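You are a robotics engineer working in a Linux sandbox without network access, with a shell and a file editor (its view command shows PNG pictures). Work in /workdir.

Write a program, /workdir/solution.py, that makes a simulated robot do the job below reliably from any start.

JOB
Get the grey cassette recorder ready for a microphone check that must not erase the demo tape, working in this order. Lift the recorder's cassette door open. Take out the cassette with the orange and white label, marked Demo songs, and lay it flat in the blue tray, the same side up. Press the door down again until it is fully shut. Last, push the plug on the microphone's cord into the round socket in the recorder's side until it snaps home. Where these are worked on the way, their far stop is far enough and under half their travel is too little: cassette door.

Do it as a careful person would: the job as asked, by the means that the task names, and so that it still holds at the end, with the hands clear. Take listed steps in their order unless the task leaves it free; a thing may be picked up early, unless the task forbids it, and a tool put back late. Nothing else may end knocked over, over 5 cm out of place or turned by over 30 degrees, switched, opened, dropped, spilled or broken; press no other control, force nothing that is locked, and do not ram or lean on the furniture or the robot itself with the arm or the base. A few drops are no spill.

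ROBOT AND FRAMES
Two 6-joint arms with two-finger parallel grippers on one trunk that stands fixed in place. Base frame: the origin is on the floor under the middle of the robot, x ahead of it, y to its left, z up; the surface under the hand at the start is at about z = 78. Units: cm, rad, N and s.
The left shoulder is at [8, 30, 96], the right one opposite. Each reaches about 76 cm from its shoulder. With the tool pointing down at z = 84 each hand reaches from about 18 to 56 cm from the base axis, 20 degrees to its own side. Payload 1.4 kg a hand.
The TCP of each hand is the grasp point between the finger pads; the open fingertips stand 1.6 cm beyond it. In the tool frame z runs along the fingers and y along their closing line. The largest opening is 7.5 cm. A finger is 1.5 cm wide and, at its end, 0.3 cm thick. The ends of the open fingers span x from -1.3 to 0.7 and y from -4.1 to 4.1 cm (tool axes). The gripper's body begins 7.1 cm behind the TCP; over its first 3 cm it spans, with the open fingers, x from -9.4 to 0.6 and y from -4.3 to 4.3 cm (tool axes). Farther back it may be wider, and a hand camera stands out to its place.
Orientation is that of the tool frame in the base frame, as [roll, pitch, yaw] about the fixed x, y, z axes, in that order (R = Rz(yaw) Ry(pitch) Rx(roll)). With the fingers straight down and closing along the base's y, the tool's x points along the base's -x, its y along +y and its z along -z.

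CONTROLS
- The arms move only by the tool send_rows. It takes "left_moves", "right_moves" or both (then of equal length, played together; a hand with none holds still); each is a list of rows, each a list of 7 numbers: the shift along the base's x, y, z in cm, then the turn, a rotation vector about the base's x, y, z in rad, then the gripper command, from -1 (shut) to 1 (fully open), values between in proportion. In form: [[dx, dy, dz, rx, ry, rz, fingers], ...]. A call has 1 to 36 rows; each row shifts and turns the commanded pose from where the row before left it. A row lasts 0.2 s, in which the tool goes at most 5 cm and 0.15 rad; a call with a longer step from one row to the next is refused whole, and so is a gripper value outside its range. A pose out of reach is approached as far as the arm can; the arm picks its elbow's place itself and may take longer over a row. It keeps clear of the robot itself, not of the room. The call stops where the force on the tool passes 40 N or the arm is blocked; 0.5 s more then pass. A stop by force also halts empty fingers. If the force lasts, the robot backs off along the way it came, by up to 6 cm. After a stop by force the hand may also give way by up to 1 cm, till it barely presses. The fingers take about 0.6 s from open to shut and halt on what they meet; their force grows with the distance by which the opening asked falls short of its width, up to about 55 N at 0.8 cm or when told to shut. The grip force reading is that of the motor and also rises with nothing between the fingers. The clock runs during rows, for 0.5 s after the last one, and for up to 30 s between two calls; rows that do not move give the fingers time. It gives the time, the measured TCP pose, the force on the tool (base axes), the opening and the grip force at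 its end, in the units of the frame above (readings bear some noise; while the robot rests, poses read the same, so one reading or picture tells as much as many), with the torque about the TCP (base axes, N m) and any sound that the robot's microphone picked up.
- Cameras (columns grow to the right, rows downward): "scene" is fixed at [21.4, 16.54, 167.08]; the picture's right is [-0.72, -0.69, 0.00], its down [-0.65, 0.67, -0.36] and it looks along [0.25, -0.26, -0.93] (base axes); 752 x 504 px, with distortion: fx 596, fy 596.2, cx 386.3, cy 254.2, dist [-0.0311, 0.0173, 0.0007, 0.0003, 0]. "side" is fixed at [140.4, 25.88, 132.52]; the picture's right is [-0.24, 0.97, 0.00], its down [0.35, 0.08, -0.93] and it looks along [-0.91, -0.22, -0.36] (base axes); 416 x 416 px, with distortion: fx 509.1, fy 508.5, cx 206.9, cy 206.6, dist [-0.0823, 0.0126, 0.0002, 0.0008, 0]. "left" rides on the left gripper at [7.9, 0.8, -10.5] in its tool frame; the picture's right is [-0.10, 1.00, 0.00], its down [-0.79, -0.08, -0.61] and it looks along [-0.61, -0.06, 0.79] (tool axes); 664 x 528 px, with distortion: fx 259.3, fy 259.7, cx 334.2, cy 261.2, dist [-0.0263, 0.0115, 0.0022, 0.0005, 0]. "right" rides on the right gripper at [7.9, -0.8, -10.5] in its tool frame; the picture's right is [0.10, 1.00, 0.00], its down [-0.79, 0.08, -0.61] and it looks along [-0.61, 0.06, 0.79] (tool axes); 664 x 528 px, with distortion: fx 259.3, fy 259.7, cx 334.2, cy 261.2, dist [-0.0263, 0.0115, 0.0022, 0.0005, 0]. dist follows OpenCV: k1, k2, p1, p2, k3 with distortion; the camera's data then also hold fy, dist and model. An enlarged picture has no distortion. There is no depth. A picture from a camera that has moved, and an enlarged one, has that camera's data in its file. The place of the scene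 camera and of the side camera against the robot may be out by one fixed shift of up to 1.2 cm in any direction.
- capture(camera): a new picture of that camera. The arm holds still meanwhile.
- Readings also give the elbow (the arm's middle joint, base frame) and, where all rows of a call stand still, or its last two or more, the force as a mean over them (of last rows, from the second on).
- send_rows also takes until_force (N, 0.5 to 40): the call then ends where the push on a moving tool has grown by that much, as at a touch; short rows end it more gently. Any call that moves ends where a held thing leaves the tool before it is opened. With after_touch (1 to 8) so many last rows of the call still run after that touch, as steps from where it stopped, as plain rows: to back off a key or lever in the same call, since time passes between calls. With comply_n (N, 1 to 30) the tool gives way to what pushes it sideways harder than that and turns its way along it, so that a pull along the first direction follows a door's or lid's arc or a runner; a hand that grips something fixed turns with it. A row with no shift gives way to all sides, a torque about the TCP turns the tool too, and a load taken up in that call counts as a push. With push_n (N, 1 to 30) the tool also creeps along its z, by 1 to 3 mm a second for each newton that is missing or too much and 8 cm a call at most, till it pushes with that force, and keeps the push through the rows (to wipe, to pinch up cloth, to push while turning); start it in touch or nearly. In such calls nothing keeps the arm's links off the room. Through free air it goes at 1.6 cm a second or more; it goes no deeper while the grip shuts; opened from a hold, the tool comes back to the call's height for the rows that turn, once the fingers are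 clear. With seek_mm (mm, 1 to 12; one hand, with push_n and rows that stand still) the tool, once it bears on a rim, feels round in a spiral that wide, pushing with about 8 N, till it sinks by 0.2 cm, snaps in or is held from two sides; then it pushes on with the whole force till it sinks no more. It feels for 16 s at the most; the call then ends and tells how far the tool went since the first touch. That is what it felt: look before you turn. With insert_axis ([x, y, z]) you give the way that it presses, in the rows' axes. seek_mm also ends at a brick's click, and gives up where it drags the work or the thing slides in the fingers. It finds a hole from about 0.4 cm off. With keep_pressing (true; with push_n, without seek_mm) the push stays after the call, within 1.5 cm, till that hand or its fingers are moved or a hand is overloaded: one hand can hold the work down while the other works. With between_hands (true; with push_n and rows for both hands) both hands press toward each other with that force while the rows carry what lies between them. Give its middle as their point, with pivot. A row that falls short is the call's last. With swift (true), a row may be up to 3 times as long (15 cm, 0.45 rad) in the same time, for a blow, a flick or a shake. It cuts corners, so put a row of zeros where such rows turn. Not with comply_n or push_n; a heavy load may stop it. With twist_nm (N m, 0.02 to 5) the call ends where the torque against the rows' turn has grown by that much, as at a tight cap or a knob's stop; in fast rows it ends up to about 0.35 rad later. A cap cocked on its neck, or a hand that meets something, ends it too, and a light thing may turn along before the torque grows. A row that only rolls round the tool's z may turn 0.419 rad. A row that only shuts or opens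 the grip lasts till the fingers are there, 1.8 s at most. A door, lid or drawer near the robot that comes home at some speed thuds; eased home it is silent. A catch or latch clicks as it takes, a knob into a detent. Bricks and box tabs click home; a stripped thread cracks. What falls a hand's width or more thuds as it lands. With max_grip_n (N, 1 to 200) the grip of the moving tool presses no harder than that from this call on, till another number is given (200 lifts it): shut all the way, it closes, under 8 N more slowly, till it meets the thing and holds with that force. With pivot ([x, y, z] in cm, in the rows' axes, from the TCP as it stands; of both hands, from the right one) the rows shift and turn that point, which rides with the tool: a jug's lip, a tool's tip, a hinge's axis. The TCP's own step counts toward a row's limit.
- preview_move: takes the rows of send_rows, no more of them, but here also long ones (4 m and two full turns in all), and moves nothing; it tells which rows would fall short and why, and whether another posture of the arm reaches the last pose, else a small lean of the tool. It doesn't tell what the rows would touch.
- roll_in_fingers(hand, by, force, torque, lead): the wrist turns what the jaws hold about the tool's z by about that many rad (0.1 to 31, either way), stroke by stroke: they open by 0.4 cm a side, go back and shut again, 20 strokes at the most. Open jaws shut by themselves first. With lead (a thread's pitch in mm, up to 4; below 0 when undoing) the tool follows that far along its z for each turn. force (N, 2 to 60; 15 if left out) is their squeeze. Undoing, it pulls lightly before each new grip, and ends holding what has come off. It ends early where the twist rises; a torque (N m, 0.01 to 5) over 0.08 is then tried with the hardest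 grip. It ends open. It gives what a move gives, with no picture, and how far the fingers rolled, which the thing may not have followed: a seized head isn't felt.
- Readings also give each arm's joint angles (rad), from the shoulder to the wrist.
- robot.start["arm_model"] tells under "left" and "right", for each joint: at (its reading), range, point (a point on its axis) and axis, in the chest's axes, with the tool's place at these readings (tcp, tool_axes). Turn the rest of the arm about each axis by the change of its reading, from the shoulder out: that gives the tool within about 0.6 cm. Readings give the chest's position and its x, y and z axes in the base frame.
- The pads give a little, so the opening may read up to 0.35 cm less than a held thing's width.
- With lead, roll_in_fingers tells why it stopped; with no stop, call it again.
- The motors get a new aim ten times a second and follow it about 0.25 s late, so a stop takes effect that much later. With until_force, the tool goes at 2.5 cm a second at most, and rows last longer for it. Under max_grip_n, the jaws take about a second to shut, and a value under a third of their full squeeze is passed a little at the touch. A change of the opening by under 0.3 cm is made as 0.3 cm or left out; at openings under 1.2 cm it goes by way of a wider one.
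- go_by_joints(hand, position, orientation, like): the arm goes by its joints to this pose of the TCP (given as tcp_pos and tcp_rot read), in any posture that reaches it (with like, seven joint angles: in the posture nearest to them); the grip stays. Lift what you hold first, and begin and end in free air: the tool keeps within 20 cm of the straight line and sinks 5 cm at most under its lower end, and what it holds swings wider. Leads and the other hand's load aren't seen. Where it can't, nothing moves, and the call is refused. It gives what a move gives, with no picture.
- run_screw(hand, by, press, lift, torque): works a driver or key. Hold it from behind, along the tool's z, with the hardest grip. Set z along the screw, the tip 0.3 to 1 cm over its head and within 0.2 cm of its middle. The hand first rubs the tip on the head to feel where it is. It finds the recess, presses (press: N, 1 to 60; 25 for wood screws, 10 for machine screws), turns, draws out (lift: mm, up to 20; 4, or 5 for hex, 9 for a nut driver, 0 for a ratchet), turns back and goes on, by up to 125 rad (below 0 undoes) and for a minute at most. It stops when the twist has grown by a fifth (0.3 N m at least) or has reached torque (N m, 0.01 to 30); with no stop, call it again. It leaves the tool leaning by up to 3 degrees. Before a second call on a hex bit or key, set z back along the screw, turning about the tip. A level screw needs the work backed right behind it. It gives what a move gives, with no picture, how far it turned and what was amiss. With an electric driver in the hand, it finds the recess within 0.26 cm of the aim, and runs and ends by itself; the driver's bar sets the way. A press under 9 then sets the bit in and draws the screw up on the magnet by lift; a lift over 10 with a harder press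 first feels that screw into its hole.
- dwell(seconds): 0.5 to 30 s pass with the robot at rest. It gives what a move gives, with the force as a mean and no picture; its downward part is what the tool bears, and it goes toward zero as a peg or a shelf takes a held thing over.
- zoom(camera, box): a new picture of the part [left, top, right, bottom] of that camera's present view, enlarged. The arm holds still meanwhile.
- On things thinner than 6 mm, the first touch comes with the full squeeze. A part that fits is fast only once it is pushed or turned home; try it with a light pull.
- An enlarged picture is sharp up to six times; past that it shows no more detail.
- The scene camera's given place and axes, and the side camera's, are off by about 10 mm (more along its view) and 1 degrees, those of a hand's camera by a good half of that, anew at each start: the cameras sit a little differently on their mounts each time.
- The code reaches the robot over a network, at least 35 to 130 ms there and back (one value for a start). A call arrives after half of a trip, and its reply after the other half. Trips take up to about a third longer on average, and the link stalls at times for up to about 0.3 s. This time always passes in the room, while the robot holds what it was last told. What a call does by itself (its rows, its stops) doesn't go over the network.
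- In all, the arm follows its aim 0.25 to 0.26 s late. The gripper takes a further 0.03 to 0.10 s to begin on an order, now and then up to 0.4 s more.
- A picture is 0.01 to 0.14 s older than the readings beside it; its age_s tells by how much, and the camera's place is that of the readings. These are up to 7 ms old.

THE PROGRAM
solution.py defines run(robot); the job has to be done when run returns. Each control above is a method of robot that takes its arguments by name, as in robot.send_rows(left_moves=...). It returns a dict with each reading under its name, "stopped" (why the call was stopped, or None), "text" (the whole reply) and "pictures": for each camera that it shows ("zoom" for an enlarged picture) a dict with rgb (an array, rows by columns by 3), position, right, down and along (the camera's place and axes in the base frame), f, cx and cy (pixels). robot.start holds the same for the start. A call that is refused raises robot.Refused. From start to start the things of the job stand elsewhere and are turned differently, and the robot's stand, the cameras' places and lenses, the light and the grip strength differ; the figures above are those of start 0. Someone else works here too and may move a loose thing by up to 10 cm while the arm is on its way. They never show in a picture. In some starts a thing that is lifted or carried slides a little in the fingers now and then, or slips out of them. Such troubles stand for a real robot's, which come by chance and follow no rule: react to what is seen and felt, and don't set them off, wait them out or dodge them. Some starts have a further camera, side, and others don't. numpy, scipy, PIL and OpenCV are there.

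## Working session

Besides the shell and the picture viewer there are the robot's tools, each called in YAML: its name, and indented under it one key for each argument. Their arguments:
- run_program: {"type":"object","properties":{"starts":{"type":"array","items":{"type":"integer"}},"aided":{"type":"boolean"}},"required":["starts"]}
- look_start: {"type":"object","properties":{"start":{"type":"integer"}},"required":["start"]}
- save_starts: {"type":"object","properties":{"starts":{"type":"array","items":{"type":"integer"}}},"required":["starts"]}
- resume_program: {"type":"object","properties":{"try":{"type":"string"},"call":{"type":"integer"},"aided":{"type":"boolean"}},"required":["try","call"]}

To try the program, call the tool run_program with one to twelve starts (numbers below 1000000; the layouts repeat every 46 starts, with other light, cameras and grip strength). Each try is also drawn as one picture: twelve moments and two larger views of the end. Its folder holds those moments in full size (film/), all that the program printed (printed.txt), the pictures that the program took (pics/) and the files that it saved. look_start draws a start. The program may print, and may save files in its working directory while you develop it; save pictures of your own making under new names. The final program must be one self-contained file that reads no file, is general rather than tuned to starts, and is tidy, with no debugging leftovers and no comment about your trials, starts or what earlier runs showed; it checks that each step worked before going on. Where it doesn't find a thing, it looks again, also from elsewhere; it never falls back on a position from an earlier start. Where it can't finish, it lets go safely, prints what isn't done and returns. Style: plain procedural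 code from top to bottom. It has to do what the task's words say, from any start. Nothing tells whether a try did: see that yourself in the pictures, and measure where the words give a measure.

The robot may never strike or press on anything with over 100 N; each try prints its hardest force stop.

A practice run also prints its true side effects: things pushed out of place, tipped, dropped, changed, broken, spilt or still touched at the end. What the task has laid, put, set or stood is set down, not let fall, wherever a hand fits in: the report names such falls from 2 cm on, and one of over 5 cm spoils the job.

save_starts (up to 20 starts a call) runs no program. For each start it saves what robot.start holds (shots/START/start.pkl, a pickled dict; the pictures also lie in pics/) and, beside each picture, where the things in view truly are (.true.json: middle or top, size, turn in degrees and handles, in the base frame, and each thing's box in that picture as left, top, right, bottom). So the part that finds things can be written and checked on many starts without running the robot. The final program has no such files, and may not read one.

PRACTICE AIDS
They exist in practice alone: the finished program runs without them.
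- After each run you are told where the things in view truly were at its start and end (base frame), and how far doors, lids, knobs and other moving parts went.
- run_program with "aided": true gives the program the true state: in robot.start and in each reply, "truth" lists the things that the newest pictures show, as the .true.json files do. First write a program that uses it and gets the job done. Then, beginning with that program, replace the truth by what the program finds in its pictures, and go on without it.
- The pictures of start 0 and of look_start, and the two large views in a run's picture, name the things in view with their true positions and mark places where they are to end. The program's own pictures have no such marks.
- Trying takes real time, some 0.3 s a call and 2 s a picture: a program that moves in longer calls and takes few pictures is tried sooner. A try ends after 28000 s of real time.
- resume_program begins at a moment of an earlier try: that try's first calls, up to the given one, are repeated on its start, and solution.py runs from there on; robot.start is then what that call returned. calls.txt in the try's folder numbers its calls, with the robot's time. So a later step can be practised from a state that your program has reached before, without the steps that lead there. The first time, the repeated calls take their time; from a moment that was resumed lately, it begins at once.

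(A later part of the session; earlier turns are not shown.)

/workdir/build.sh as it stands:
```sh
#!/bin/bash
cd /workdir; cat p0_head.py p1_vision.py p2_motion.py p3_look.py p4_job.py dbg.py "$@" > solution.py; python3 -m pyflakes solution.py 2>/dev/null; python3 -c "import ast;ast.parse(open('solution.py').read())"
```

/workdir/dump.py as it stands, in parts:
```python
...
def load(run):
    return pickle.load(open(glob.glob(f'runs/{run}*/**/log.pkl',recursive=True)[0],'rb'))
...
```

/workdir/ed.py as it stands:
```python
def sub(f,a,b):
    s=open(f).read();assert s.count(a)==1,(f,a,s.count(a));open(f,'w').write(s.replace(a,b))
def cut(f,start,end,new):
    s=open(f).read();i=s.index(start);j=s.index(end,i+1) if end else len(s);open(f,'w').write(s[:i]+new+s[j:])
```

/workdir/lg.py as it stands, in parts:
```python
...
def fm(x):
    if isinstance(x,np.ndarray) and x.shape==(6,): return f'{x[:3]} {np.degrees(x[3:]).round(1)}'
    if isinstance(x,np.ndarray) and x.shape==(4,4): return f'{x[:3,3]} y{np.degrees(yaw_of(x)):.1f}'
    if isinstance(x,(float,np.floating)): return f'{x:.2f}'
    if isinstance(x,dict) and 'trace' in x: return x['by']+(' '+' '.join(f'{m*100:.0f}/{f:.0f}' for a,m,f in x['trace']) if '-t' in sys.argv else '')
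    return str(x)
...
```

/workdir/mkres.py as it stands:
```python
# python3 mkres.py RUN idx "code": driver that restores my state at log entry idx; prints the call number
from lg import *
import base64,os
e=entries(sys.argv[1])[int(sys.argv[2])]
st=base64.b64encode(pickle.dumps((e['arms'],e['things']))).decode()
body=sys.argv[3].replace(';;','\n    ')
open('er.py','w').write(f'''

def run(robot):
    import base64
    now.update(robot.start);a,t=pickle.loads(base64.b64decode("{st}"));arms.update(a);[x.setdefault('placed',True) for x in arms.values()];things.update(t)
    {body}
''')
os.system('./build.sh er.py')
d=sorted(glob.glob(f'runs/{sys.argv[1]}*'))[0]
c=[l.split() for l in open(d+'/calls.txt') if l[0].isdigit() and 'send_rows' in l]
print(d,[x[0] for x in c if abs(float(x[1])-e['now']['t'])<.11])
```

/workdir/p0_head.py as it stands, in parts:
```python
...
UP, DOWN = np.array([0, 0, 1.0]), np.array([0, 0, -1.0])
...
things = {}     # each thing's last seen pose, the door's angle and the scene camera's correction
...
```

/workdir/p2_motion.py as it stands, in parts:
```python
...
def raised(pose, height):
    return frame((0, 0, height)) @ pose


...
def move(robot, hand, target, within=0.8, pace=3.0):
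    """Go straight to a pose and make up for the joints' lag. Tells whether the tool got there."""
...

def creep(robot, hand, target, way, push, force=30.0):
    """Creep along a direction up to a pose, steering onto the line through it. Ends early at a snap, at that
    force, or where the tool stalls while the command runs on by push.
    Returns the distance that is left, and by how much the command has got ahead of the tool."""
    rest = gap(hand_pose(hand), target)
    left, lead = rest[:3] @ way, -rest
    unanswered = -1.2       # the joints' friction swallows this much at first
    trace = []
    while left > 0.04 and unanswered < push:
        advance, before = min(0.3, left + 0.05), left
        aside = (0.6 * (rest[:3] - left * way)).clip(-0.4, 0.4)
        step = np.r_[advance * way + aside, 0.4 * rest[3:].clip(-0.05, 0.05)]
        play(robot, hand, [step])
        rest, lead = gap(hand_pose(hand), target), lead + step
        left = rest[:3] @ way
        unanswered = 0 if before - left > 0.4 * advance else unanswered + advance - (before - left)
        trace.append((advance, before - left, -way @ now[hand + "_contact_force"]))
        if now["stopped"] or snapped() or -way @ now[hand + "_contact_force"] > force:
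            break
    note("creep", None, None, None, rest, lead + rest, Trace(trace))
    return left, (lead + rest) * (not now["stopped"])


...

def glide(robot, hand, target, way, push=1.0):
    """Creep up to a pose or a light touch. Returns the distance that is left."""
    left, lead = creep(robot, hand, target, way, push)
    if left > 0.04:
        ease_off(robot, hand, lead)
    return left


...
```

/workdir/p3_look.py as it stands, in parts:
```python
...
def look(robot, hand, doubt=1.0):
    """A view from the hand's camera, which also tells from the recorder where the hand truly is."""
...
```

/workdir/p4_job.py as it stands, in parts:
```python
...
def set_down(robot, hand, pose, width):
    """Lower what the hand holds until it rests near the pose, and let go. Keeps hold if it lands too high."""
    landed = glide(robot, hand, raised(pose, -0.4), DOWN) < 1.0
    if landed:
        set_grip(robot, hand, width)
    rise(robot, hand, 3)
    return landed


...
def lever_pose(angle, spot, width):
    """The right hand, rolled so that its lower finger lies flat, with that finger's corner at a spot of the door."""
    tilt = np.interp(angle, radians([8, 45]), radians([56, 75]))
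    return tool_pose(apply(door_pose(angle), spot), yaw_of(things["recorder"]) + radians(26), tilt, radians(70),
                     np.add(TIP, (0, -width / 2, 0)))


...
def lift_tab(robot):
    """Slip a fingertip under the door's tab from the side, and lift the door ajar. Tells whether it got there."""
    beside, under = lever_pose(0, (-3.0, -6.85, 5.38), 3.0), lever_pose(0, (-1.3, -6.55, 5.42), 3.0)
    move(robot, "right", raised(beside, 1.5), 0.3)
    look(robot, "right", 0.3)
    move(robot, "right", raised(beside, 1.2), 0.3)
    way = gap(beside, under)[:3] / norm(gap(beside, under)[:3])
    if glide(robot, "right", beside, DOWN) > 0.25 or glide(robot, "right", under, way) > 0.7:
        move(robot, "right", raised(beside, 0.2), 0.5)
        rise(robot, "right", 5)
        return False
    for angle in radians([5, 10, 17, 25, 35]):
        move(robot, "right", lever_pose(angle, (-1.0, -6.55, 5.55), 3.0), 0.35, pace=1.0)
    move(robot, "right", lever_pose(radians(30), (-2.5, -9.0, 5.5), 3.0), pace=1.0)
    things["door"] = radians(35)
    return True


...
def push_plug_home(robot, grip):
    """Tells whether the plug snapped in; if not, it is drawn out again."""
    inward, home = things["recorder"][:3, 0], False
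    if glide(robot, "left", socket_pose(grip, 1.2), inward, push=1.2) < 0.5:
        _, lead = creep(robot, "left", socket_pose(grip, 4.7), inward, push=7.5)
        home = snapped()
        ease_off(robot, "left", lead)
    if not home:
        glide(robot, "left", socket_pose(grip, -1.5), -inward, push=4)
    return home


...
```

```bash
cd /workdir; python3 - <<'E'
from ed import *
sub('p2_motion.py','''        unanswered = 0 if before - left > 0.4 * advance else unanswered + advance - (before - left)
''','''        unanswered = min(unanswered + 0.2, 0) if before - left > 0.4 * advance else unanswered + advance - before + left
''')
sub('p2_motion.py','def glide(robot, hand, target, way, push=1.0):','def glide(robot, hand, target, way, push=2.0):')
sub('p4_job.py','landed = glide(robot, hand, raised(pose, -0.4), DOWN) < 1.0','landed = glide(robot, hand, raised(pose, -0.4), DOWN, push=1.3) < 1.0')
cut('p4_job.py','''    beside, under = lever_pose(0, (-3.0''','''        move(robot, "right", raised(beside, 0.2), 0.5)''','''    beside, under = lever_pose(0, (-3.2, -6.8, 5.0), 3.0), lever_pose(0, (-1.3, -6.55, 5.1), 3.0)
    move(robot, "right", raised(beside, 1.9), 0.3)
    look(robot, "right", 0.3)
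    move(robot, "right", raised(beside, 1.6), 0.3)
    level = glide(robot, "right", beside, DOWN, push=1.3)      # the fingertip finds the recorder's top by touch
    if level > 0.6 or glide(robot, "right", raised(under, level), things["recorder"][:3, 0], push=1.5) > 1.2:
''')
sub('p4_job.py','move(robot, "right", raised(beside, 0.2), 0.5)','move(robot, "right", raised(beside, 0.6), 0.5)')
sub('p4_job.py','inward, push=1.2) < 0.5','inward, push=1.5) < 0.5')
E
sed -n '/^def lift_tab/,/^def open_door/p' p4_job.py; ./build.sh
```

```text
def lift_tab(robot):
    """Slip a fingertip under the door's tab from the side, and lift the door ajar. Tells whether it got there."""
    beside, under = lever_pose(0, (-3.2, -6.8, 5.0), 3.0), lever_pose(0, (-1.3, -6.55, 5.1), 3.0)
    move(robot, "right", raised(beside, 1.9), 0.3)
    look(robot, "right", 0.3)
    move(robot, "right", raised(beside, 1.6), 0.3)
    level = glide(robot, "right", beside, DOWN, push=1.3)      # the fingertip finds the recorder's top by touch
    if level > 0.6 or glide(robot, "right", raised(under, level), things["recorder"][:3, 0], push=1.5) > 1.2:
        move(robot, "right", raised(beside, 0.6), 0.5)
        rise(robot, "right", 5)
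        return False
    for angle in radians([5, 10, 17, 25, 35]):
        move(robot, "right", lever_pose(angle, (-1.0, -6.55, 5.55), 3.0), 0.35, pace=1.0)
    move(robot, "right", lever_pose(radians(30), (-2.5, -9.0, 5.5), 3.0), pace=1.0)
    things["door"] = radians(35)
    return True


def open_door(robot):
```

run_program:
  starts: [5,7,8,9,10,11]

```text
start 5: the program ran to its end; ended at 323 s after 330 calls; force stops 0; side effects: none; picture: runs/026_start5/film.png
truly, at the start (base frame, cm): cassette door middle [64.0, 7.6, 83.8], turned to -0.0 degrees (shut 0.0, open 100.0); cassette tape middle [61.9, 9.2, 84.5], turned -171.0 degrees; blue battery tray middle [53.0, -16.0, 78.7], turned -79.0 degrees; microphone plug middle [47.2, 10.1, 78.6], turned -100.0 degrees; recorder microphone socket middle [56.5, 7.0, 80.4], turned -90.0 degrees; microphone cord middle [45.6, 29.4, 79.0]; microphone middle [58.6, 52.8, 79.9], turned 145.0 degrees; recorder mains cord middle [70.9, 24.1, 81.5]; cassette recorder middle [64.0, 10.0, 80.5], turned 0.0 degrees; usb stick middle [70.6, -32.5, 78.4], turned 90.0 degrees; usb stick middle [70.6, -36.0, 78.4], turned 90.0 degrees; metronome catch middle [68.4, 48.4, 81.5], slid to 1.59 (shut 0.0, open 1.6); tempo weight middle [70.4, 46.7, 92.2], slid to 4.0 (shut 0.0, open 8.5); recorder record button middle [58.9, -0.6, 83.2], slid to -0.0 (shut 0.0, open 0.3); rechargeable battery middle [74.0, -27.0, 78.7], turned -180.0 degrees; rechargeable battery middle [74.0, -23.0, 78.7], turned -180.0 degrees
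truly, at the end (base frame, cm): cassette door middle [64.2, 7.5, 83.8], turned to -0.0 degrees (shut 0.0, open 100.0); cassette tape middle [53.0, -16.3, 78.8], turned -80.0 degrees; blue battery tray middle [53.0, -16.1, 78.7], turned -79.0 degrees; microphone plug middle [54.7, 6.9, 80.4], turned -90.0 degrees; recorder microphone socket middle [56.7, 6.9, 80.4], turned -90.0 degrees; microphone cord middle [51.4, 24.8, 78.7]; microphone middle [62.2, 49.9, 79.9], turned -78.0 degrees; tempo weight middle [70.4, 46.7, 92.2], slid to 4.0 (shut 0.0, open 8.5); usb stick middle [70.6, -32.5, 78.4], turned 90.0 degrees; usb stick middle [70.6, -36.0, 78.4], turned 90.0 degrees; metronome catch middle [68.4, 48.4, 81.5], slid to 1.59 (shut 0.0, open 1.6); recorder mains cord middle [71.0, 24.2, 81.5]; cassette recorder middle [64.2, 10.0, 80.5], turned 0.0 degrees; metronome pendulum middle [70.3, 49.8, 82.1], turned to 16.8 degrees (shut -36.0, open 36.0); recorder record button middle [59.1, -0.7, 83.2], slid to -0.0 (shut 0.0, open 0.3); rechargeable battery middle [74.0, -27.0, 78.7], turned -180.0 degrees
truly, parts that move: cassette door turns from 0 (shut) to 100 (open) degrees: -0 at the start, -0 to 99 on the way, -0 at the end; metronome catch slides from 0 (shut) to 16 (open) mm: 15.9 at the start, 15.9 to 15.9 on the way, 15.9 at the end; tempo weight slides from 0 (shut) to 85 (open) mm: 40 at the start, 40 to 40 on the way, 40 at the end; recorder record button slides from 0 (shut) to 3 (open) mm: -0 at the start, -0 to -0 on the way, -0 at the end; recorder play button slides from 0 (shut) to 3 (open) mm: -0 at the start, -0 to -0 on the way, -0 at the end; recorder rewind button slides from 0 (shut) to 3 (open) mm: -0 at the start, -0 to -0 on the way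, -0 at the end; recorder volume knob turns from 0 (shut) to 270 (open) degrees: 135 at the start, 135 to 135 on the way, 135 at the end; recorder stop button slides from 0 (shut) to 3 (open) mm: -0 at the start, -0 to -0 on the way, -0 at the end

start 7: the program ran to its end; ended at 411 s after 413 calls; force stops 0; side effects: none; picture: runs/026_start7/film.png
truly, at the start (base frame, cm): cassette door middle [64.0, 7.6, 83.8], turned to -0.0 degrees (shut 0.0, open 100.0); cassette tape middle [65.8, 7.4, 84.5], turned 7.0 degrees; blue battery tray middle [52.2, -12.9, 78.7], turned 93.0 degrees; microphone plug middle [47.2, 10.1, 78.6], turned -100.0 degrees; recorder microphone socket middle [56.5, 7.0, 80.4], turned -90.0 degrees; microphone cord middle [45.6, 29.4, 79.0]; cassette recorder middle [64.0, 10.0, 80.5], turned 0.0 degrees; usb stick middle [70.6, -32.5, 78.4], turned 90.0 degrees; recorder mains cord middle [70.9, 24.1, 81.5]; microphone middle [58.6, 52.8, 79.9], turned 145.0 degrees; usb stick middle [70.6, -36.0, 78.4], turned 90.0 degrees; tempo weight middle [70.4, 46.7, 92.2], slid to 4.0 (shut 0.0, open 8.5); recorder record button middle [58.9, -0.6, 83.2], slid to -0.0 (shut 0.0, open 0.3); rechargeable battery middle [74.0, -27.0, 78.7], turned -180.0 degrees; rechargeable battery middle [74.0, -23.0, 78.7], turned -180.0 degrees; rechargeable battery middle [74.0, -20.0, 78.7], turned -180.0 degrees
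truly, at the end (base frame, cm): cassette door middle [65.2, 7.6, 83.8], turned to -0.0 degrees (shut 0.0, open 100.0); cassette tape middle [52.2, -12.8, 78.8], turned 92.0 degrees; blue battery tray middle [52.2, -12.9, 78.7], turned 93.0 degrees; microphone plug middle [55.7, 6.7, 80.4], turned -88.0 degrees; recorder microphone socket middle [57.7, 6.8, 80.4], turned -88.0 degrees; microphone cord middle [51.9, 24.7, 78.7]; microphone middle [62.2, 50.0, 79.9], turned -98.0 degrees; recorder mains cord middle [71.3, 24.3, 81.5]; cassette recorder middle [65.1, 10.0, 80.5], turned 2.0 degrees; usb stick middle [70.6, -36.0, 78.4], turned 90.0 degrees; usb stick middle [70.6, -32.5, 78.4], turned 90.0 degrees; recorder record button middle [60.3, -0.7, 83.2], slid to -0.0 (shut 0.0, open 0.3); metronome winding key middle [76.5, 42.9, 83.0], turned to -0.0 degrees (shut 0.0, open 360.0); rechargeable battery middle [74.0, -27.0, 78.7], turned -180.0 degrees; recorder play button middle [63.7, -0.6, 83.2], slid to -0.0 (shut 0.0, open 0.3); wooden metronome middle [75.1, 49.9, 88.7], turned -84.0 degrees
truly, parts that move: cassette door turns from 0 (shut) to 100 (open) degrees: -0 at the start, -0 to 97.7 on the way, -0 at the end; tempo weight slides from 0 (shut) to 85 (open) mm: 40 at the start, 40 to 40 on the way, 40 at the end; recorder record button slides from 0 (shut) to 3 (open) mm: -0 at the start, -0 to -0 on the way, -0 at the end; recorder play button slides from 0 (shut) to 3 (open) mm: -0 at the start, -0 to -0 on the way, -0 at the end; recorder rewind button slides from 0 (shut) to 3 (open) mm: -0 at the start, -0 to -0 on the way, -0 at the end; recorder volume knob turns from 0 (shut) to 270 (open) degrees: 135 at the start, 135 to 135 on the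 way, 135 at the end; recorder stop button slides from 0 (shut) to 3 (open) mm: -0 at the start, -0 to -0 on the way, -0 at the end; metronome catch slides from 0 (shut) to 16 (open) mm: 15.9 at the start, 15.9 to 15.9 on the way, 15.9 at the end

start 8: the program ran to its end; ended at 319 s after 315 calls; force stops 0; side effects: none; picture: runs/026_start8/film.png
truly, at the start (base frame, cm): cassette door middle [59.0, 7.6, 83.8], turned to -0.0 degrees (shut 0.0, open 100.0); cassette tape middle [58.0, 8.4, 84.5], turned 148.0 degrees; blue battery tray middle [55.4, -16.0, 78.7], turned 55.0 degrees; microphone plug middle [42.2, 10.1, 78.6], turned -100.0 degrees; recorder microphone socket middle [51.5, 7.0, 80.4], turned -90.0 degrees; microphone cord middle [40.6, 29.4, 79.0]; recorder mains cord middle [65.9, 24.1, 81.5]; usb stick middle [65.6, -32.5, 78.4], turned 90.0 degrees; usb stick middle [65.6, -36.0, 78.4], turned 90.0 degrees; cassette recorder middle [59.0, 10.0, 80.5], turned 0.0 degrees; microphone middle [53.6, 52.8, 79.9], turned 145.0 degrees; tempo weight middle [65.4, 46.7, 92.2], slid to 4.0 (shut 0.0, open 8.5); rechargeable battery middle [69.0, -27.0, 78.7], turned -180.0 degrees; rechargeable battery middle [69.0, -23.0, 78.7], turned -180.0 degrees; rechargeable battery middle [69.0, -20.0, 78.7], turned -180.0 degrees; metronome pendulum middle [65.3, 49.8, 82.1], turned to 16.8 degrees (shut -36.0, open 36.0)
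truly, at the end (base frame, cm): cassette door middle [59.0, 7.6, 83.8], turned to -0.0 degrees (shut 0.0, open 100.0); cassette tape middle [55.4, -16.1, 78.8], turned -126.0 degrees; blue battery tray middle [55.5, -16.1, 78.7], turned 55.0 degrees; microphone plug middle [49.5, 7.0, 80.4], turned -90.0 degrees; recorder microphone socket middle [51.5, 7.0, 80.4], turned -90.0 degrees; microphone cord middle [46.5, 24.9, 78.7]; microphone middle [57.2, 50.0, 79.9], turned -96.0 degrees; recorder mains cord middle [65.9, 24.1, 81.5]; usb stick middle [65.6, -36.0, 78.4], turned 90.0 degrees; usb stick middle [65.6, -32.5, 78.4], turned 90.0 degrees; cassette recorder middle [59.0, 10.0, 80.5], turned 0.0 degrees; rechargeable battery middle [69.0, -27.0, 78.7], turned -180.0 degrees; recorder record button middle [53.9, -0.6, 83.2], slid to -0.0 (shut 0.0, open 0.3); rechargeable battery middle [69.0, -23.0, 78.7], turned -180.0 degrees; metronome winding key middle [71.5, 42.9, 83.0], turned to -0.0 degrees (shut 0.0, open 360.0); rechargeable battery middle [69.0, -20.0, 78.7], turned -180.0 degrees
truly, parts that move: cassette door turns from 0 (shut) to 100 (open) degrees: -0 at the start, -0 to 99.9 on the way, -0 at the end; tempo weight slides from 0 (shut) to 85 (open) mm: 40 at the start, 40 to 40 on the way, 40 at the end; metronome pendulum turns from -36 (shut) to 36 (open) degrees: 16.8 at the start, 16.8 to 16.8 on the way, 16.8 at the end; recorder record button slides from 0 (shut) to 3 (open) mm: -0 at the start, -0 to -0 on the way, -0 at the end; recorder play button slides from 0 (shut) to 3 (open) mm: -0 at the start, -0 to -0 on the way, -0 at the end; recorder volume knob turns from 0 (shut) to 270 (open) degrees: 135 at the start, 135 to 135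 on the way, 135 at the end; recorder rewind button slides from 0 (shut) to 3 (open) mm: -0 at the start, -0 to -0 on the way, -0 at the end; recorder stop button slides from 0 (shut) to 3 (open) mm: -0 at the start, -0 to -0 on the way, -0 at the end

start 9: the program ran to its end; ended at 349 s after 357 calls; force stops 0; side effects: none; picture: runs/026_start9/film.png
truly, at the start (base frame, cm): cassette door middle [69.0, 2.6, 83.8], turned to -0.0 degrees (shut 0.0, open 100.0); cassette tape middle [68.9, 2.1, 84.5], turned 65.0 degrees; blue battery tray middle [54.4, -20.7, 78.7], turned 162.0 degrees; microphone plug middle [52.2, 5.1, 78.6], turned -100.0 degrees; recorder microphone socket middle [61.5, 2.0, 80.4], turned -90.0 degrees; microphone cord middle [50.6, 24.4, 79.0]; microphone middle [63.6, 47.8, 79.9], turned 145.0 degrees; recorder record button middle [63.9, -5.6, 83.2], slid to -0.0 (shut 0.0, open 0.3); recorder play button middle [67.3, -5.6, 83.2], slid to -0.0 (shut 0.0, open 0.3); tempo weight middle [75.4, 41.7, 92.2], slid to 4.0 (shut 0.0, open 8.5); usb stick middle [75.6, -37.5, 78.4], turned 90.0 degrees; recorder mains cord middle [75.9, 19.1, 81.5]; usb stick middle [75.6, -41.0, 78.4], turned 90.0 degrees; metronome pendulum middle [75.3, 44.8, 82.1], turned to 16.8 degrees (shut -36.0, open 36.0); cassette recorder middle [69.0, 5.0, 80.5], turned 0.0 degrees; recorder rewind button middle [70.7, -5.6, 83.2], slid to -0.0 (shut 0.0, open 0.3)
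truly, at the end (base frame, cm): cassette door middle [69.4, 2.5, 83.8], turned to -0.0 degrees (shut 0.0, open 100.0); cassette tape middle [54.8, -20.9, 78.8], turned -18.0 degrees; blue battery tray middle [54.3, -20.8, 78.7], turned 162.0 degrees; microphone plug middle [60.0, 1.8, 80.4], turned -89.0 degrees; recorder microphone socket middle [61.9, 1.8, 80.4], turned -89.0 degrees; microphone cord middle [56.6, 19.8, 78.7]; microphone middle [67.2, 44.9, 79.9], turned -83.0 degrees; recorder record button middle [64.5, -5.8, 83.2], slid to -0.0 (shut 0.0, open 0.3); metronome catch middle [73.4, 43.4, 81.5], slid to 1.59 (shut 0.0, open 1.6); metronome pendulum middle [75.3, 44.8, 82.1], turned to 16.8 degrees (shut -36.0, open 36.0); recorder play button middle [67.9, -5.7, 83.2], slid to -0.0 (shut 0.0, open 0.3); usb stick middle [75.6, -37.5, 78.4], turned 90.0 degrees
truly, parts that move: cassette door turns from 0 (shut) to 100 (open) degrees: -0 at the start, -0 to 96.7 on the way, -0 at the end; recorder record button slides from 0 (shut) to 3 (open) mm: -0 at the start, -0 to -0 on the way, -0 at the end; recorder play button slides from 0 (shut) to 3 (open) mm: -0 at the start, -0 to -0 on the way, -0 at the end; tempo weight slides from 0 (shut) to 85 (open) mm: 40 at the start, 40 to 40 on the way, 40 at the end; metronome pendulum turns from -36 (shut) to 36 (open) degrees: 16.8 at the start, 16.8 to 16.8 on the way, 16.8 at the end; recorder rewind button slides from 0 (shut) to 3 (open) mm: -0 at the start, -0 to -0 on the way, -0 at the end; recorder volume knob turns from 0 (shut) to 270 (open) degrees: 135 at the start, 135 to 135 on the way, 135 at the end; recorder stop button slides from 0 (shut) to 3 (open) mm: -0 at the start, -0 to -0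 on the way, -0 at the end

start 10: the program ran to its end; ended at 334 s after 332 calls; force stops 0; side effects: none; picture: runs/026_start10/film.png
truly, at the start (base frame, cm): cassette door middle [59.0, 7.6, 83.8], turned to -0.0 degrees (shut 0.0, open 100.0); cassette tape middle [59.0, 6.8, 84.5], turned 53.0 degrees; blue battery tray middle [53.6, -21.1, 78.7], turned 78.0 degrees; microphone plug middle [42.2, 10.1, 78.6], turned -100.0 degrees; recorder microphone socket middle [51.5, 7.0, 80.4], turned -90.0 degrees; microphone cord middle [40.6, 29.4, 79.0]; recorder mains cord middle [65.9, 24.1, 81.5]; usb stick middle [65.6, -32.5, 78.4], turned 90.0 degrees; usb stick middle [65.6, -36.0, 78.4], turned 90.0 degrees; cassette recorder middle [59.0, 10.0, 80.5], turned 0.0 degrees; microphone middle [53.6, 52.8, 79.9], turned 145.0 degrees; rechargeable battery middle [69.0, -27.0, 78.7], turned -180.0 degrees; rechargeable battery middle [69.0, -23.0, 78.7], turned -180.0 degrees; rechargeable battery middle [69.0, -20.0, 78.7], turned -180.0 degrees; recorder record button middle [53.9, -0.6, 83.2], slid to -0.0 (shut 0.0, open 0.3); recorder play button middle [57.3, -0.6, 83.2], slid to -0.0 (shut 0.0, open 0.3)
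truly, at the end (base frame, cm): cassette door middle [59.0, 7.6, 83.8], turned to -0.0 degrees (shut 0.0, open 100.0); cassette tape middle [53.7, -20.9, 78.8], turned 78.0 degrees; blue battery tray middle [53.6, -21.1, 78.7], turned 78.0 degrees; microphone plug middle [49.5, 7.1, 80.4], turned -90.0 degrees; recorder microphone socket middle [51.5, 7.1, 80.4], turned -90.0 degrees; microphone cord middle [46.4, 24.9, 78.7]; recorder mains cord middle [66.0, 24.2, 81.5]; usb stick middle [65.6, -32.5, 78.4], turned 90.0 degrees; usb stick middle [65.6, -36.0, 78.4], turned 90.0 degrees; cassette recorder middle [59.0, 10.0, 80.5], turned 0.0 degrees; rechargeable battery middle [69.0, -27.0, 78.7], turned -180.0 degrees; rechargeable battery middle [69.0, -23.0, 78.7], turned -180.0 degrees; recorder record button middle [53.9, -0.5, 83.2], slid to -0.0 (shut 0.0, open 0.3); metronome winding key middle [71.5, 42.9, 83.0], turned to -0.0 degrees (shut 0.0, open 360.0); rechargeable battery middle [69.0, -20.0, 78.7], turned -180.0 degrees; wooden metronome middle [70.1, 49.9, 88.7], turned -84.0 degrees
truly, parts that move: cassette door turns from 0 (shut) to 100 (open) degrees: -0 at the start, -0 to 96.5 on the way, -0 at the end; recorder record button slides from 0 (shut) to 3 (open) mm: -0 at the start, -0 to -0 on the way, -0 at the end; recorder play button slides from 0 (shut) to 3 (open) mm: -0 at the start, -0 to -0 on the way, -0 at the end; recorder rewind button slides from 0 (shut) to 3 (open) mm: -0 at the start, -0 to -0 on the way, -0 at the end; recorder volume knob turns from 0 (shut) to 270 (open) degrees: 135 at the start, 135 to 135 on the way, 135 at the end; recorder stop button slides from 0 (shut) to 3 (open) mm: -0 at the start, -0 to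 -0 on the way, -0 at the end; metronome catch slides from 0 (shut) to 16 (open) mm: 15.9 at the start, 15.9 to 15.9 on the way, 15.9 at the end; tempo weight slides from 0 (shut) to 85 (open) mm: 40 at the start, 40 to 40 on the way, 40 at the end

start 11: the program ran to its end; ended at 304 s after 315 calls; force stops 0; side effects: none; picture: runs/026_start11/film.png
truly, at the start (base frame, cm): cassette door middle [54.0, 7.6, 83.8], turned to -0.0 degrees (shut 0.0, open 100.0); cassette tape middle [55.5, 7.7, 84.5], turned 173.0 degrees; blue battery tray middle [47.3, -24.0, 78.7], turned 30.0 degrees; microphone plug middle [37.2, 10.1, 78.6], turned -100.0 degrees; recorder microphone socket middle [46.5, 7.0, 80.4], turned -90.0 degrees; microphone cord middle [35.6, 29.4, 79.0]; recorder mains cord middle [60.9, 24.1, 81.5]; usb stick middle [60.6, -32.5, 78.4], turned 90.0 degrees; usb stick middle [60.6, -36.0, 78.4], turned 90.0 degrees; cassette recorder middle [54.0, 10.0, 80.5], turned 0.0 degrees; rechargeable battery middle [64.0, -27.0, 78.7], turned -180.0 degrees; tempo weight middle [60.4, 46.7, 92.2], slid to 4.0 (shut 0.0, open 8.5); rechargeable battery middle [64.0, -23.0, 78.7], turned -180.0 degrees; metronome catch middle [58.4, 48.4, 81.5], slid to 1.59 (shut 0.0, open 1.6); microphone middle [48.6, 52.8, 79.9], turned 145.0 degrees; rechargeable battery middle [64.0, -20.0, 78.7], turned -180.0 degrees
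truly, at the end (base frame, cm): cassette door middle [54.0, 7.6, 83.8], turned to -0.0 degrees (shut 0.0, open 100.0); cassette tape middle [47.3, -24.1, 78.8], turned -150.0 degrees; blue battery tray middle [47.2, -24.1, 78.7], turned 30.0 degrees; microphone plug middle [44.5, 7.0, 80.4], turned -90.0 degrees; recorder microphone socket middle [46.5, 7.0, 80.4], turned -90.0 degrees; microphone cord middle [41.4, 24.9, 78.7]; tempo weight middle [60.4, 46.7, 92.2], slid to 4.0 (shut 0.0, open 8.5); microphone middle [52.2, 49.9, 79.9], turned -85.0 degrees; usb stick middle [60.6, -32.5, 78.4], turned 90.0 degrees; usb stick middle [60.6, -36.0, 78.4], turned 90.0 degrees; recorder mains cord middle [60.9, 24.1, 81.5]; metronome catch middle [58.4, 48.4, 81.5], slid to 1.59 (shut 0.0, open 1.6); metronome pendulum middle [60.3, 49.8, 82.1], turned to 16.8 degrees (shut -36.0, open 36.0); cassette recorder middle [54.0, 10.0, 80.5], turned 0.0 degrees; rechargeable battery middle [64.0, -27.0, 78.7], turned -180.0 degrees; rechargeable battery middle [64.0, -23.0, 78.7], turned -180.0 degrees
truly, parts that move: cassette door turns from 0 (shut) to 100 (open) degrees: -0 at the start, -0 to 97.2 on the way, -0 at the end; tempo weight slides from 0 (shut) to 85 (open) mm: 40 at the start, 40 to 40 on the way, 40 at the end; metronome catch slides from 0 (shut) to 16 (open) mm: 15.9 at the start, 15.9 to 15.9 on the way, 15.9 at the end; recorder record button slides from 0 (shut) to 3 (open) mm: -0 at the start, -0 to -0 on the way, -0 at the end; recorder play button slides from 0 (shut) to 3 (open) mm: -0 at the start, -0 to -0 on the way, -0 at the end; recorder rewind button slides from 0 (shut) to 3 (open) mm: -0 at the start, -0 to -0 on the way, -0 at the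 end; recorder volume knob turns from 0 (shut) to 270 (open) degrees: 135 at the start, 135 to 135 on the way, 135 at the end; recorder stop button slides from 0 (shut) to 3 (open) mm: -0 at the start, -0 to -0 on the way, -0 at the end
```

```bash
cd /workdir; python3 sm.py 026 | cut -c1-400; ls runs/026_start7/film
```

```text
026_start10 |3:find |6:clear right45 |19:open 24:MISSr1.0 door97 |37:lay right15 46:SLID[ 0.09 -0.05 -0.11] [ 0.1  3.1 -0.2] tray[ 0.2 -0.   0.1] |55:shut 57:click door0 |63:plug press7N 77:snap[-18  10  13] 
026_start11 |3:find |6:clear left25 |19:open door98 |36:lay right15 tray[-0.  -0.1  0.1] |54:shut 56:click door0 |62:plug press8N 76:snap[-21  11  16] 
026_start5 |3:find |6:clear left35 |21:open door99 |38:lay right20 tray[ 0.2 -0.   0.1] |56:shut 58:click door0 |64:plug press5N 78:snap[-13   7  14] 
026_start7 |3:find |6:clear left50 |21:open door98 |38:lay right20 |46:lay right20 tray[0.2 0.  0.1] |64:shut 66:click door0 |72:plug press4N 92:snap[-20   7  13] 
026_start8 |3:find |6:clear left25 |21:open door101 |38:lay right15 tray[-0.1  0.   0.2] |56:shut 58:click door0 |64:plug press7N 78:snap[-22   9  13] 
026_start9 |3:find |6:clear right65 |13:clear right65 21:SLID[ 0.02 -0.    0.54] [-0.1 -6.1 -0. ] |26:open door98 |43:lay right20 tray[0.4 0.  0.2] |61:shut 63:click door0 |69:plug press6N 83:snap[-21  11  14] 
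00_0s.png
01_22s.png
02_47s.png
03_69s.png
04_93s.png
05_134s.png
06_152s.png
07_194s.png
08_237s.png
09_280s.png
10_383s.png
11_411s.png
```

View /workdir/runs/026_start7/film.png

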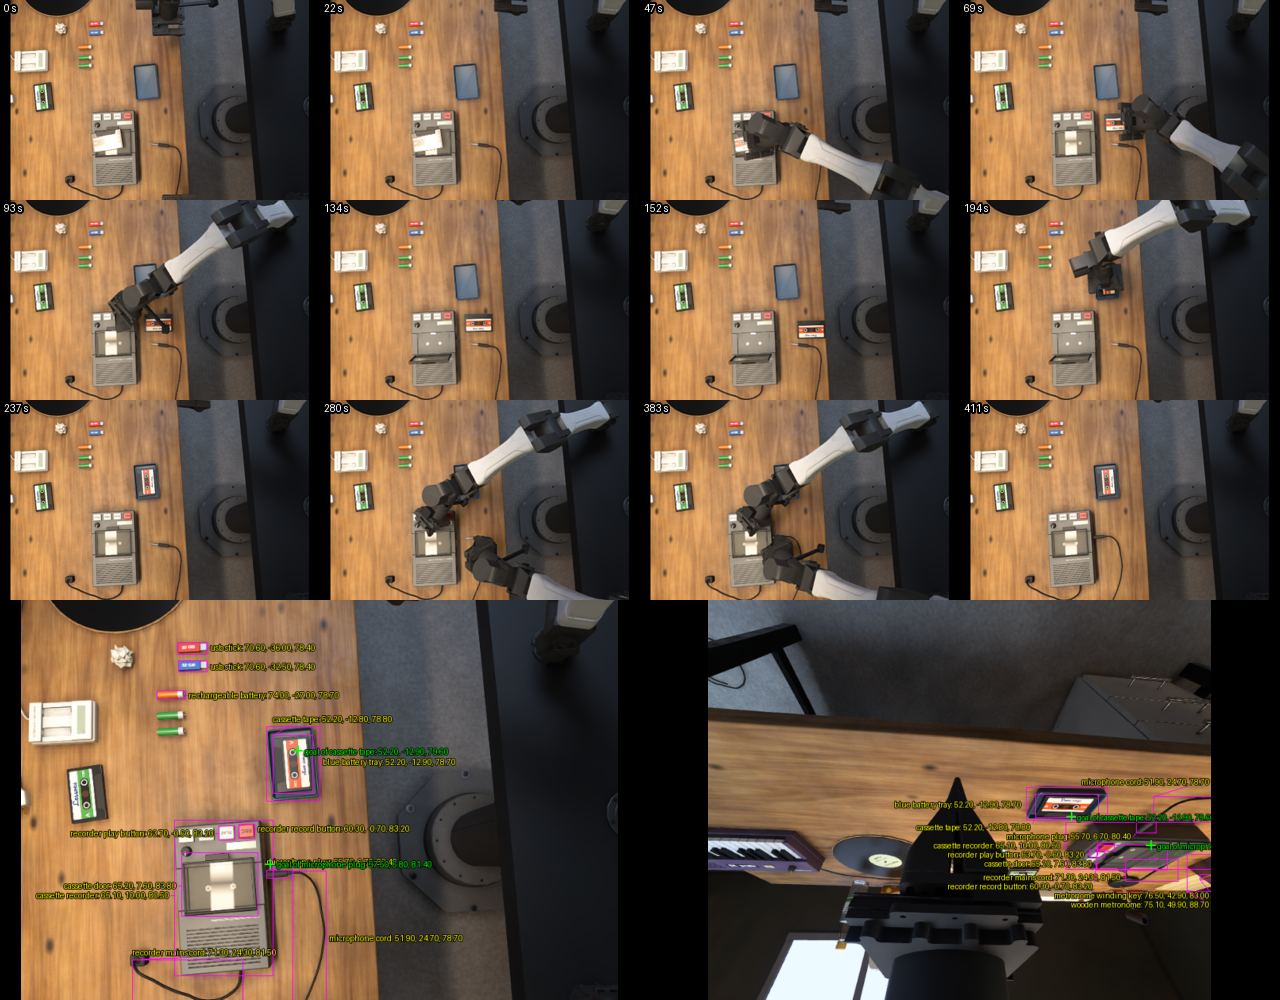

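```bash
cd /workdir; python3 lg.py 026_start7 78:96 -t | cut -c1-330; python3 lg.py 026_start9 7:14 | cut -c1-200;  python3 lg.py 026_start9 19:25 | cut -c1-200
```

```text
78 t263.1 look right [65.28 12.22 78.14] y0.2 0.48 [-0.2  -0.32 -0.11] [-0.3 -0.2  0.6]  
79 t286.3 creep  [-0.25 -0.13 -1.85] [-0.5  0.9 -0.1] [-2.55 -2.04 -5.98] [-5.7  8.6 -1.1] hold_recorder/plug_in 37/0 17/1 43/1 -23/2 23/2 27/1 4/2 30/2 4/3 3/2 -2/2 5/2 -3/2 3/2 2/2 3/4 0/3 0/4 1/4 3/4 -1/5 3/5 3/5 1/7 -3/5 2/5  
80 t289.5 creep  [ 0.02 -0.01  0.  ] [-0.4  0.7 -0.1] [-0.73 -0.13  0.04] [-0.9  1.9 -0.1] hold_recorder/plug_in -10/4 19/5 7/6 16/5  
81 t289.5 pressing  [ 0.07 -0.14  0.15] [-0.9  1.6 -0.2] [-3.28 -2.17 -5.94] [-6.6 10.5 -1.2]  
82 t290.2 look left [65.03 11.33 77.82] y0.2 0.68 [-0.    0.28  0.06] [ 0.7 -0.4  0.6]  
83 t293.5 socket left [65.08 11.93 78.02] y0.7 0.42 [0.02 0.08 0.02] [-0. -0.  0.]  
84 t293.5 pin left [50.8   8.73 80.4 ] y0.7 0.32 [-0.01 -0.02  0.01] [ 0.  -0.7 -0.7]  
85 t305.1 creep  [-0.23  0.05 -0.08] [0.1 0.2 0.1] [-0.09 -0.05  0.01] [ 0.7  0.2 -0.2] glide/push_plug_home 25/8 49/5 23/5 29/8 32/5 37/6 24/4 22/7 28/6 46/3 27/5 6/7 1/4 28/4  
86 t333.8 creep  [-0.07  0.21  0.17] [ 0.1 -0.4  0.5] [7.3  1.69 5.84] [ -0.7 -17.7   6.8] push_plug_home/plug_in 19/5 34/4 28/4 22/5 40/9 16/5 -1/8 1/3 17/5 2/9 2/9 4/6 2/10 2/9 3/7 2/11 1/9 2/12 -1/9 1/8 3/4 -1/10 2/12 2/14 1/17 2/11 3/15 3/12 4/16 15/13 10/22 11/12 11/19 20/18 34/19 18/19  
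87 t353.9 creep  [-0.02  0.04  0.03] [ 0. -0. -0.] [-0.74 -0.51  0.66] [-0.8  0.2 -0.6] glide/push_plug_home -0/4 22/5 4/6 32/8 26/5 22/7 35/2 35/2 41/4 29/7 17/4 29/4 39/0 23/6 22/4 25/4 38/4 19/3 33/3 42/6 27/5 26/4  
88 t354.9 look left [66.07 11.54 77.95] y1.5 0.64 [-1.01  0.52  0.1 ] [ 0.1  0.2 -0.8]  
89 t358.9 socket left [65.09 12.02 78.13] y0.7 0.40 [0.03 0.17 0.13] [-0.1 -0.   0. ]  
90 t358.9 pin left [51.03  8.67 80.22] y1.0 0.32 [-0.01 -0.01  0.01] [-0.  -1.3 -0.7]  
91 t368.2 creep  [ 0.01 -0.15  0.08] [ 0.1 -0.3  0.2] [-0.15  0.01 -0.12] [ 0.4  0.5 -0.3] glide/push_plug_home 40/3 42/7 36/4 32/5 25/7 26/4 37/5 24/9 26/5 32/2 10/5  
92 t386.6 TEXT  heard: snap ['heard']  
93 t386.6 creep  [1.15 0.05 0.09] [ 0.5 -1.7  0.6] [4.53 0.92 0.79] [  2.  -10.4   4.7] push_plug_home/plug_in 36/5 33/6 24/5 28/8 29/5 33/2 10/7 4/10 3/6 2/8 3/6 4/10 2/6 1/12 2/8 2/12 2/7 2/13 1/19 2/16 2/16 5/19 6/20  
94 t405.8 look left [65.13 11.98 78.04] y1.5 0.63 [-0.14  0.05 -0.07] [-0.1 -0.2 -0.8]  
95 t405.8 plug home left [55.91  8.68 80.42] y1.1 0.31 [ 0.29 -0.05  0.02] [-0.   0.1  0.3]  
7 t20.9 cassette scene [68.9   1.18 84.51] y64.6 0.89  
8 t20.9 plan  right 65.00  
9 t27.1 look right [69.47  4.12 78.41] y-1.2 0.40 [-0.11 -0.08 -0.27] [-0.5  1.1  1.3]  
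10 t27.1 cassette right [69.24  1.31 84.84] y63.4 0.67  
11 t30.9 cassette near right [69.16  1.4  84.81] y63.2 0.45 [ 0.08 -0.08  0.02] [-0.4  0.1  0.2]  
12 t37.8 recorder scene [68.92  4.01 78.02] y0.1 0.72  
13 t37.8 STEP clear the door    
19 t54.5 creep  [ 0.04 -0.06 -0.  ] [ 0.3 -0.3 -0.1] [ 0.   -0.05  1.1 ] [ 0.9 -1.  -0.3] glide/pick_cassette  
20 t56.7 gripped    
21 t64.3 cassette held right [52.11 -4.07 84.61] y0.1 0.50 [ 0.02 -0.    0.54] [-0.1 -6.1 -0. ]  
22 t66.5 cassette held right [53.02 -3.37 80.57] y-0.2 0.71 [-0.07 -0.    0.08] [ 0.1 -1.1 -0. ]  
23 t83.0 creep  [-0.16 -0.17 -0.4 ] [0.1 0.6 0.2] [-1.48 -0.96 -3.15] [-1.4  3.5  0.6] glide/set_down  
24 t90.9 look right [68.68  3.64 77.94] y-0.5 0.61 [ 0.2   0.1  -0.21] [ 0.3 -0.6  0.6]  
```

```bash
cd /workdir; cat > t20.py <<'E'
from lg import *
for d in sorted(glob.glob('runs/019*')+glob.glob('runs/020*')+glob.glob('runs/026*')+sum([glob.glob(f'runs/{a}*') for a in sys.argv[1:]],[])):
    f=open(d+'/log.pkl','rb');L=[]
    while True:
        try: e=pickle.load(f);e.pop('view',None);L.append(e)
        except EOFError: break
    k=[i for i,e in enumerate(L) if e['tag']=='pressing']
    if not k: continue
    for e in L[k[0]:]:
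        if e['tag']=='creep' and e['more'][1][0]>2:
            n=e['now'];print(d[5:],int(e['things']['recorder'][0,3]),fm(e['more'][0]),fm(e['more'][1]),np.round(n['left_contact_force']),np.round(n['right_contact_force']),n.get('heard'))
E
python3 t20.py
```

```text
019_start0 56 [1.85 0.14 0.18] [ 0.4 -1.5  0.9] [4.05 0.68 0.51] [ 2.  -8.3  5.1] [-18.   7.  14.] [1. 1. 6.] snap
019_start12 60 [1.7  0.08 0.25] [ 0.2 -1.5  0.9] [ 4.22 -0.01  1.39] [  0.5 -10.    4.6] [-17.   9.  14.] [3. 1. 7.] snap
019_start23 68 [1.11 0.14 0.1 ] [ 0.3 -1.4  0.6] [3.91 0.19 0.64] [  0.2 -10.6   4.9] [-22.  11.  13.] [1. 0. 6.] snap
020_start1 54 [1.65 0.05 0.21] [-0.  -1.6  0.6] [4.9  0.39 1.82] [  1.  -10.9   5.2] [-16.   7.  13.] [4. 0. 7.] snap
020_start2 52 [1.73 0.11 0.17] [ 0.5 -1.5  0.7] [4.3  0.88 0.67] [ 3.2 -9.   4.7] [-20.   6.  15.] [2. 1. 7.] snap
020_start3 64 [1.3  0.03 0.1 ] [-0.3 -1.7  0.8] [4.45 0.28 1.01] [ -0.6 -10.2   5.2] [-14.   7.  10.] [1. 0. 5.] snap
020_start4 65 [1.73 0.08 0.23] [ 0.1 -1.8  0.8] [3.95 0.14 1.46] [  0.7 -10.6   4.2] [-16.   8.  13.] [3. 1. 6.] snap
020_start5 63 [1.43 0.05 0.18] [ 0.1 -1.2  0.7] [4.5  0.19 1.52] [  0.5 -11.2   4.3] [-19.   8.  10.] [3. 1. 6.] snap
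020_start6 57 [1.45 0.05 0.26] [-0.  -1.6  0.9] [4.6  0.46 1.85] [  0.7 -10.6   5.5] [-17.   8.  14.] [1. 0. 6.] snap
026_start10 59 [1.5  0.06 0.25] [-0.1 -1.5  0.8] [5.35 0.3  2.29] [  0.4 -12.2   5.5] [-18.  10.  13.] [7. 3. 5.] snap
026_start11 53 [1.66 0.01 0.17] [ 0.3 -1.6  0.8] [4.27 0.27 1.1 ] [ 1.2 -9.1  5.2] [-21.  11.  16.] [2. 2. 7.] snap
026_start5 63 [1.28 0.09 0.16] [-0.2 -1.1  0.7] [4.41 0.27 1.56] [  0.6 -11.    4.6] [-13.   7.  14.] [-0. -2.  6.] snap
026_start7 65 [-0.07  0.21  0.17] [ 0.1 -0.4  0.5] [7.3  1.69 5.84] [ -0.7 -17.7   6.8] [-19.   1.   1.] [3. 1. 5.] None
026_start7 65 [1.15 0.05 0.09] [ 0.5 -1.7  0.6] [4.53 0.92 0.79] [  2.  -10.4   4.7] [-20.   7.  13.] [2. 0. 5.] snap
026_start8 61 [1.54 0.09 0.17] [ 0.1 -1.5  0.8] [4.62 0.59 1.3 ] [  1.6 -10.3   5.5] [-22.   9.  13.] [1. 0. 6.] snap
026_start9 68 [0.83 0.14 0.09] [ 0.2 -1.1  0.7] [4.65 0.17 1.03] [  0.5 -12.4   5.5] [-21.  11.  14.] [2. 1. 5.] snap
```

```bash
cd /workdir; python3 - <<'E'
from ed import *
sub('p2_motion.py','def creep(robot, hand, target, way, push, force=30.0):','def creep(robot, hand, target, way, push, force=30.0, steer=0.6):')
sub('p2_motion.py','aside = (0.6 * (rest','aside = (steer * (rest')
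sub('p4_job.py','inward, push=7.5)','inward, push=7.5, steer=0.0)')
E
python3 mkres.py 026_start7 85 "g=tool_pose((-0.3, 0, -0.42), 0, radians(35));;t=frame(things['recorder'][:3,0]*3.3)@hand_pose('left');;print(creep(robot,'left',t,things['recorder'][:3,0],7.5,steer=0),now['left_contact_force'],now['right_contact_force'],now.get('heard'))"
```

```text
runs/026_start7 ['299']
```

resume_program:
  try: "026_start7"
  call: 299

```text
start 7: the program ran to its end; ended at 321 s after 20 calls; force stops 0; side effects: mic plug is still touched; recorder lid is still touched; picture: runs/027_start7/film.png
truly, at the start (base frame, cm): cassette door middle [64.0, 7.6, 83.8], turned to -0.0 degrees (shut 0.0, open 100.0); cassette tape middle [65.8, 7.4, 84.5], turned 7.0 degrees; blue battery tray middle [52.2, -12.9, 78.7], turned 93.0 degrees; microphone plug middle [47.2, 10.1, 78.6], turned -100.0 degrees; recorder microphone socket middle [56.5, 7.0, 80.4], turned -90.0 degrees; microphone cord middle [45.6, 29.4, 79.0]; cassette recorder middle [64.0, 10.0, 80.5], turned 0.0 degrees; usb stick middle [70.6, -32.5, 78.4], turned 90.0 degrees; recorder mains cord middle [70.9, 24.1, 81.5]; microphone middle [58.6, 52.8, 79.9], turned 145.0 degrees; usb stick middle [70.6, -36.0, 78.4], turned 90.0 degrees; tempo weight middle [70.4, 46.7, 92.2], slid to 4.0 (shut 0.0, open 8.5); recorder record button middle [58.9, -0.6, 83.2], slid to -0.0 (shut 0.0, open 0.3); rechargeable battery middle [74.0, -27.0, 78.7], turned -180.0 degrees; rechargeable battery middle [74.0, -23.0, 78.7], turned -180.0 degrees; rechargeable battery middle [74.0, -20.0, 78.7], turned -180.0 degrees
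truly, at the end (base frame, cm): cassette door middle [64.0, 7.6, 83.8], turned to -0.0 degrees (shut 0.0, open 100.0); cassette tape middle [52.2, -12.8, 78.8], turned 92.0 degrees; blue battery tray middle [52.2, -12.9, 78.7], turned 93.0 degrees; microphone plug middle [54.5, 6.9, 80.3], turned -90.0 degrees; recorder microphone socket middle [56.5, 7.0, 80.4], turned -90.0 degrees; recorder play button middle [62.3, -0.6, 83.2], slid to -0.0 (shut 0.0, open 0.3); recorder rewind button middle [65.7, -0.6, 83.2], slid to -0.0 (shut 0.0, open 0.3); recorder volume knob middle [69.2, 2.0, 83.7], turned to 135.0 degrees (shut 0.0, open 270.0); cassette recorder middle [64.0, 10.0, 80.5], turned 0.0 degrees; recorder record button middle [58.9, -0.6, 83.2], slid to -0.0 (shut 0.0, open 0.3); recorder stop button middle [69.1, -0.6, 83.2], slid to -0.0 (shut 0.0, open 0.3); microphone cord middle [51.4, 24.9, 78.7]; recorder mains cord middle [70.9, 24.1, 81.5]; recorder mains plug middle [80.0, 20.0, 79.4], turned -180.0 degrees; rechargeable battery middle [74.0, -20.0, 78.7], turned -180.0 degrees; cassette tape middle [89.5, -9.3, 78.4], turned -84.0 degrees
truly, parts that move: cassette door turns from 0 (shut) to 100 (open) degrees: -0 at the start, -0 to 97.7 on the way, -0 at the end; tempo weight slides from 0 (shut) to 85 (open) mm: 40 at the start, 40 to 40 on the way, 40 at the end; recorder record button slides from 0 (shut) to 3 (open) mm: -0 at the start, -0 to -0 on the way, -0 at the end; recorder play button slides from 0 (shut) to 3 (open) mm: -0 at the start, -0 to -0 on the way, -0 at the end; recorder rewind button slides from 0 (shut) to 3 (open) mm: -0 at the start, -0 to -0 on the way, -0 at the end; recorder volume knob turns from 0 (shut) to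 270 (open) degrees: 135 at the start, 135 to 135 on the way, 135 at the end; recorder stop button slides from 0 (shut) to 3 (open) mm: -0 at the start, -0 to -0 on the way, -0 at the end; metronome pendulum turns from -36 (shut) to 36 (open) degrees: 16.8 at the start, 16.8 to 16.8 on the way, 16.8 at the end
(np.float64(1.5354549042726842), array([ 4.22951987,  0.49590378,  0.27      ,  0.03044436, -0.17494971,
        0.08070912])) [-17.3, 9.4, 12.5] [3.0, 2.0, 4.8] snap
```

```bash
cd /workdir; python3 lg.py 027_start7 0:10 -t | cut -c1-350
```

```text
0 t321.0 TEXT  heard: snap ['heard']  
1 t321.0 creep  [1.53 0.46 0.27] [ 0.4 -1.7  1. ] [4.23 0.5  0.27] [  1.7 -10.    4.6] run/<module> 20/6 31/4 38/4 25/6 33/0 14/7 -3/6 3/7 2/9 5/8 2/11 2/12 2/12 -2/12 -1/10 3/15 -0/16 2/12 0/19 1/17  
```

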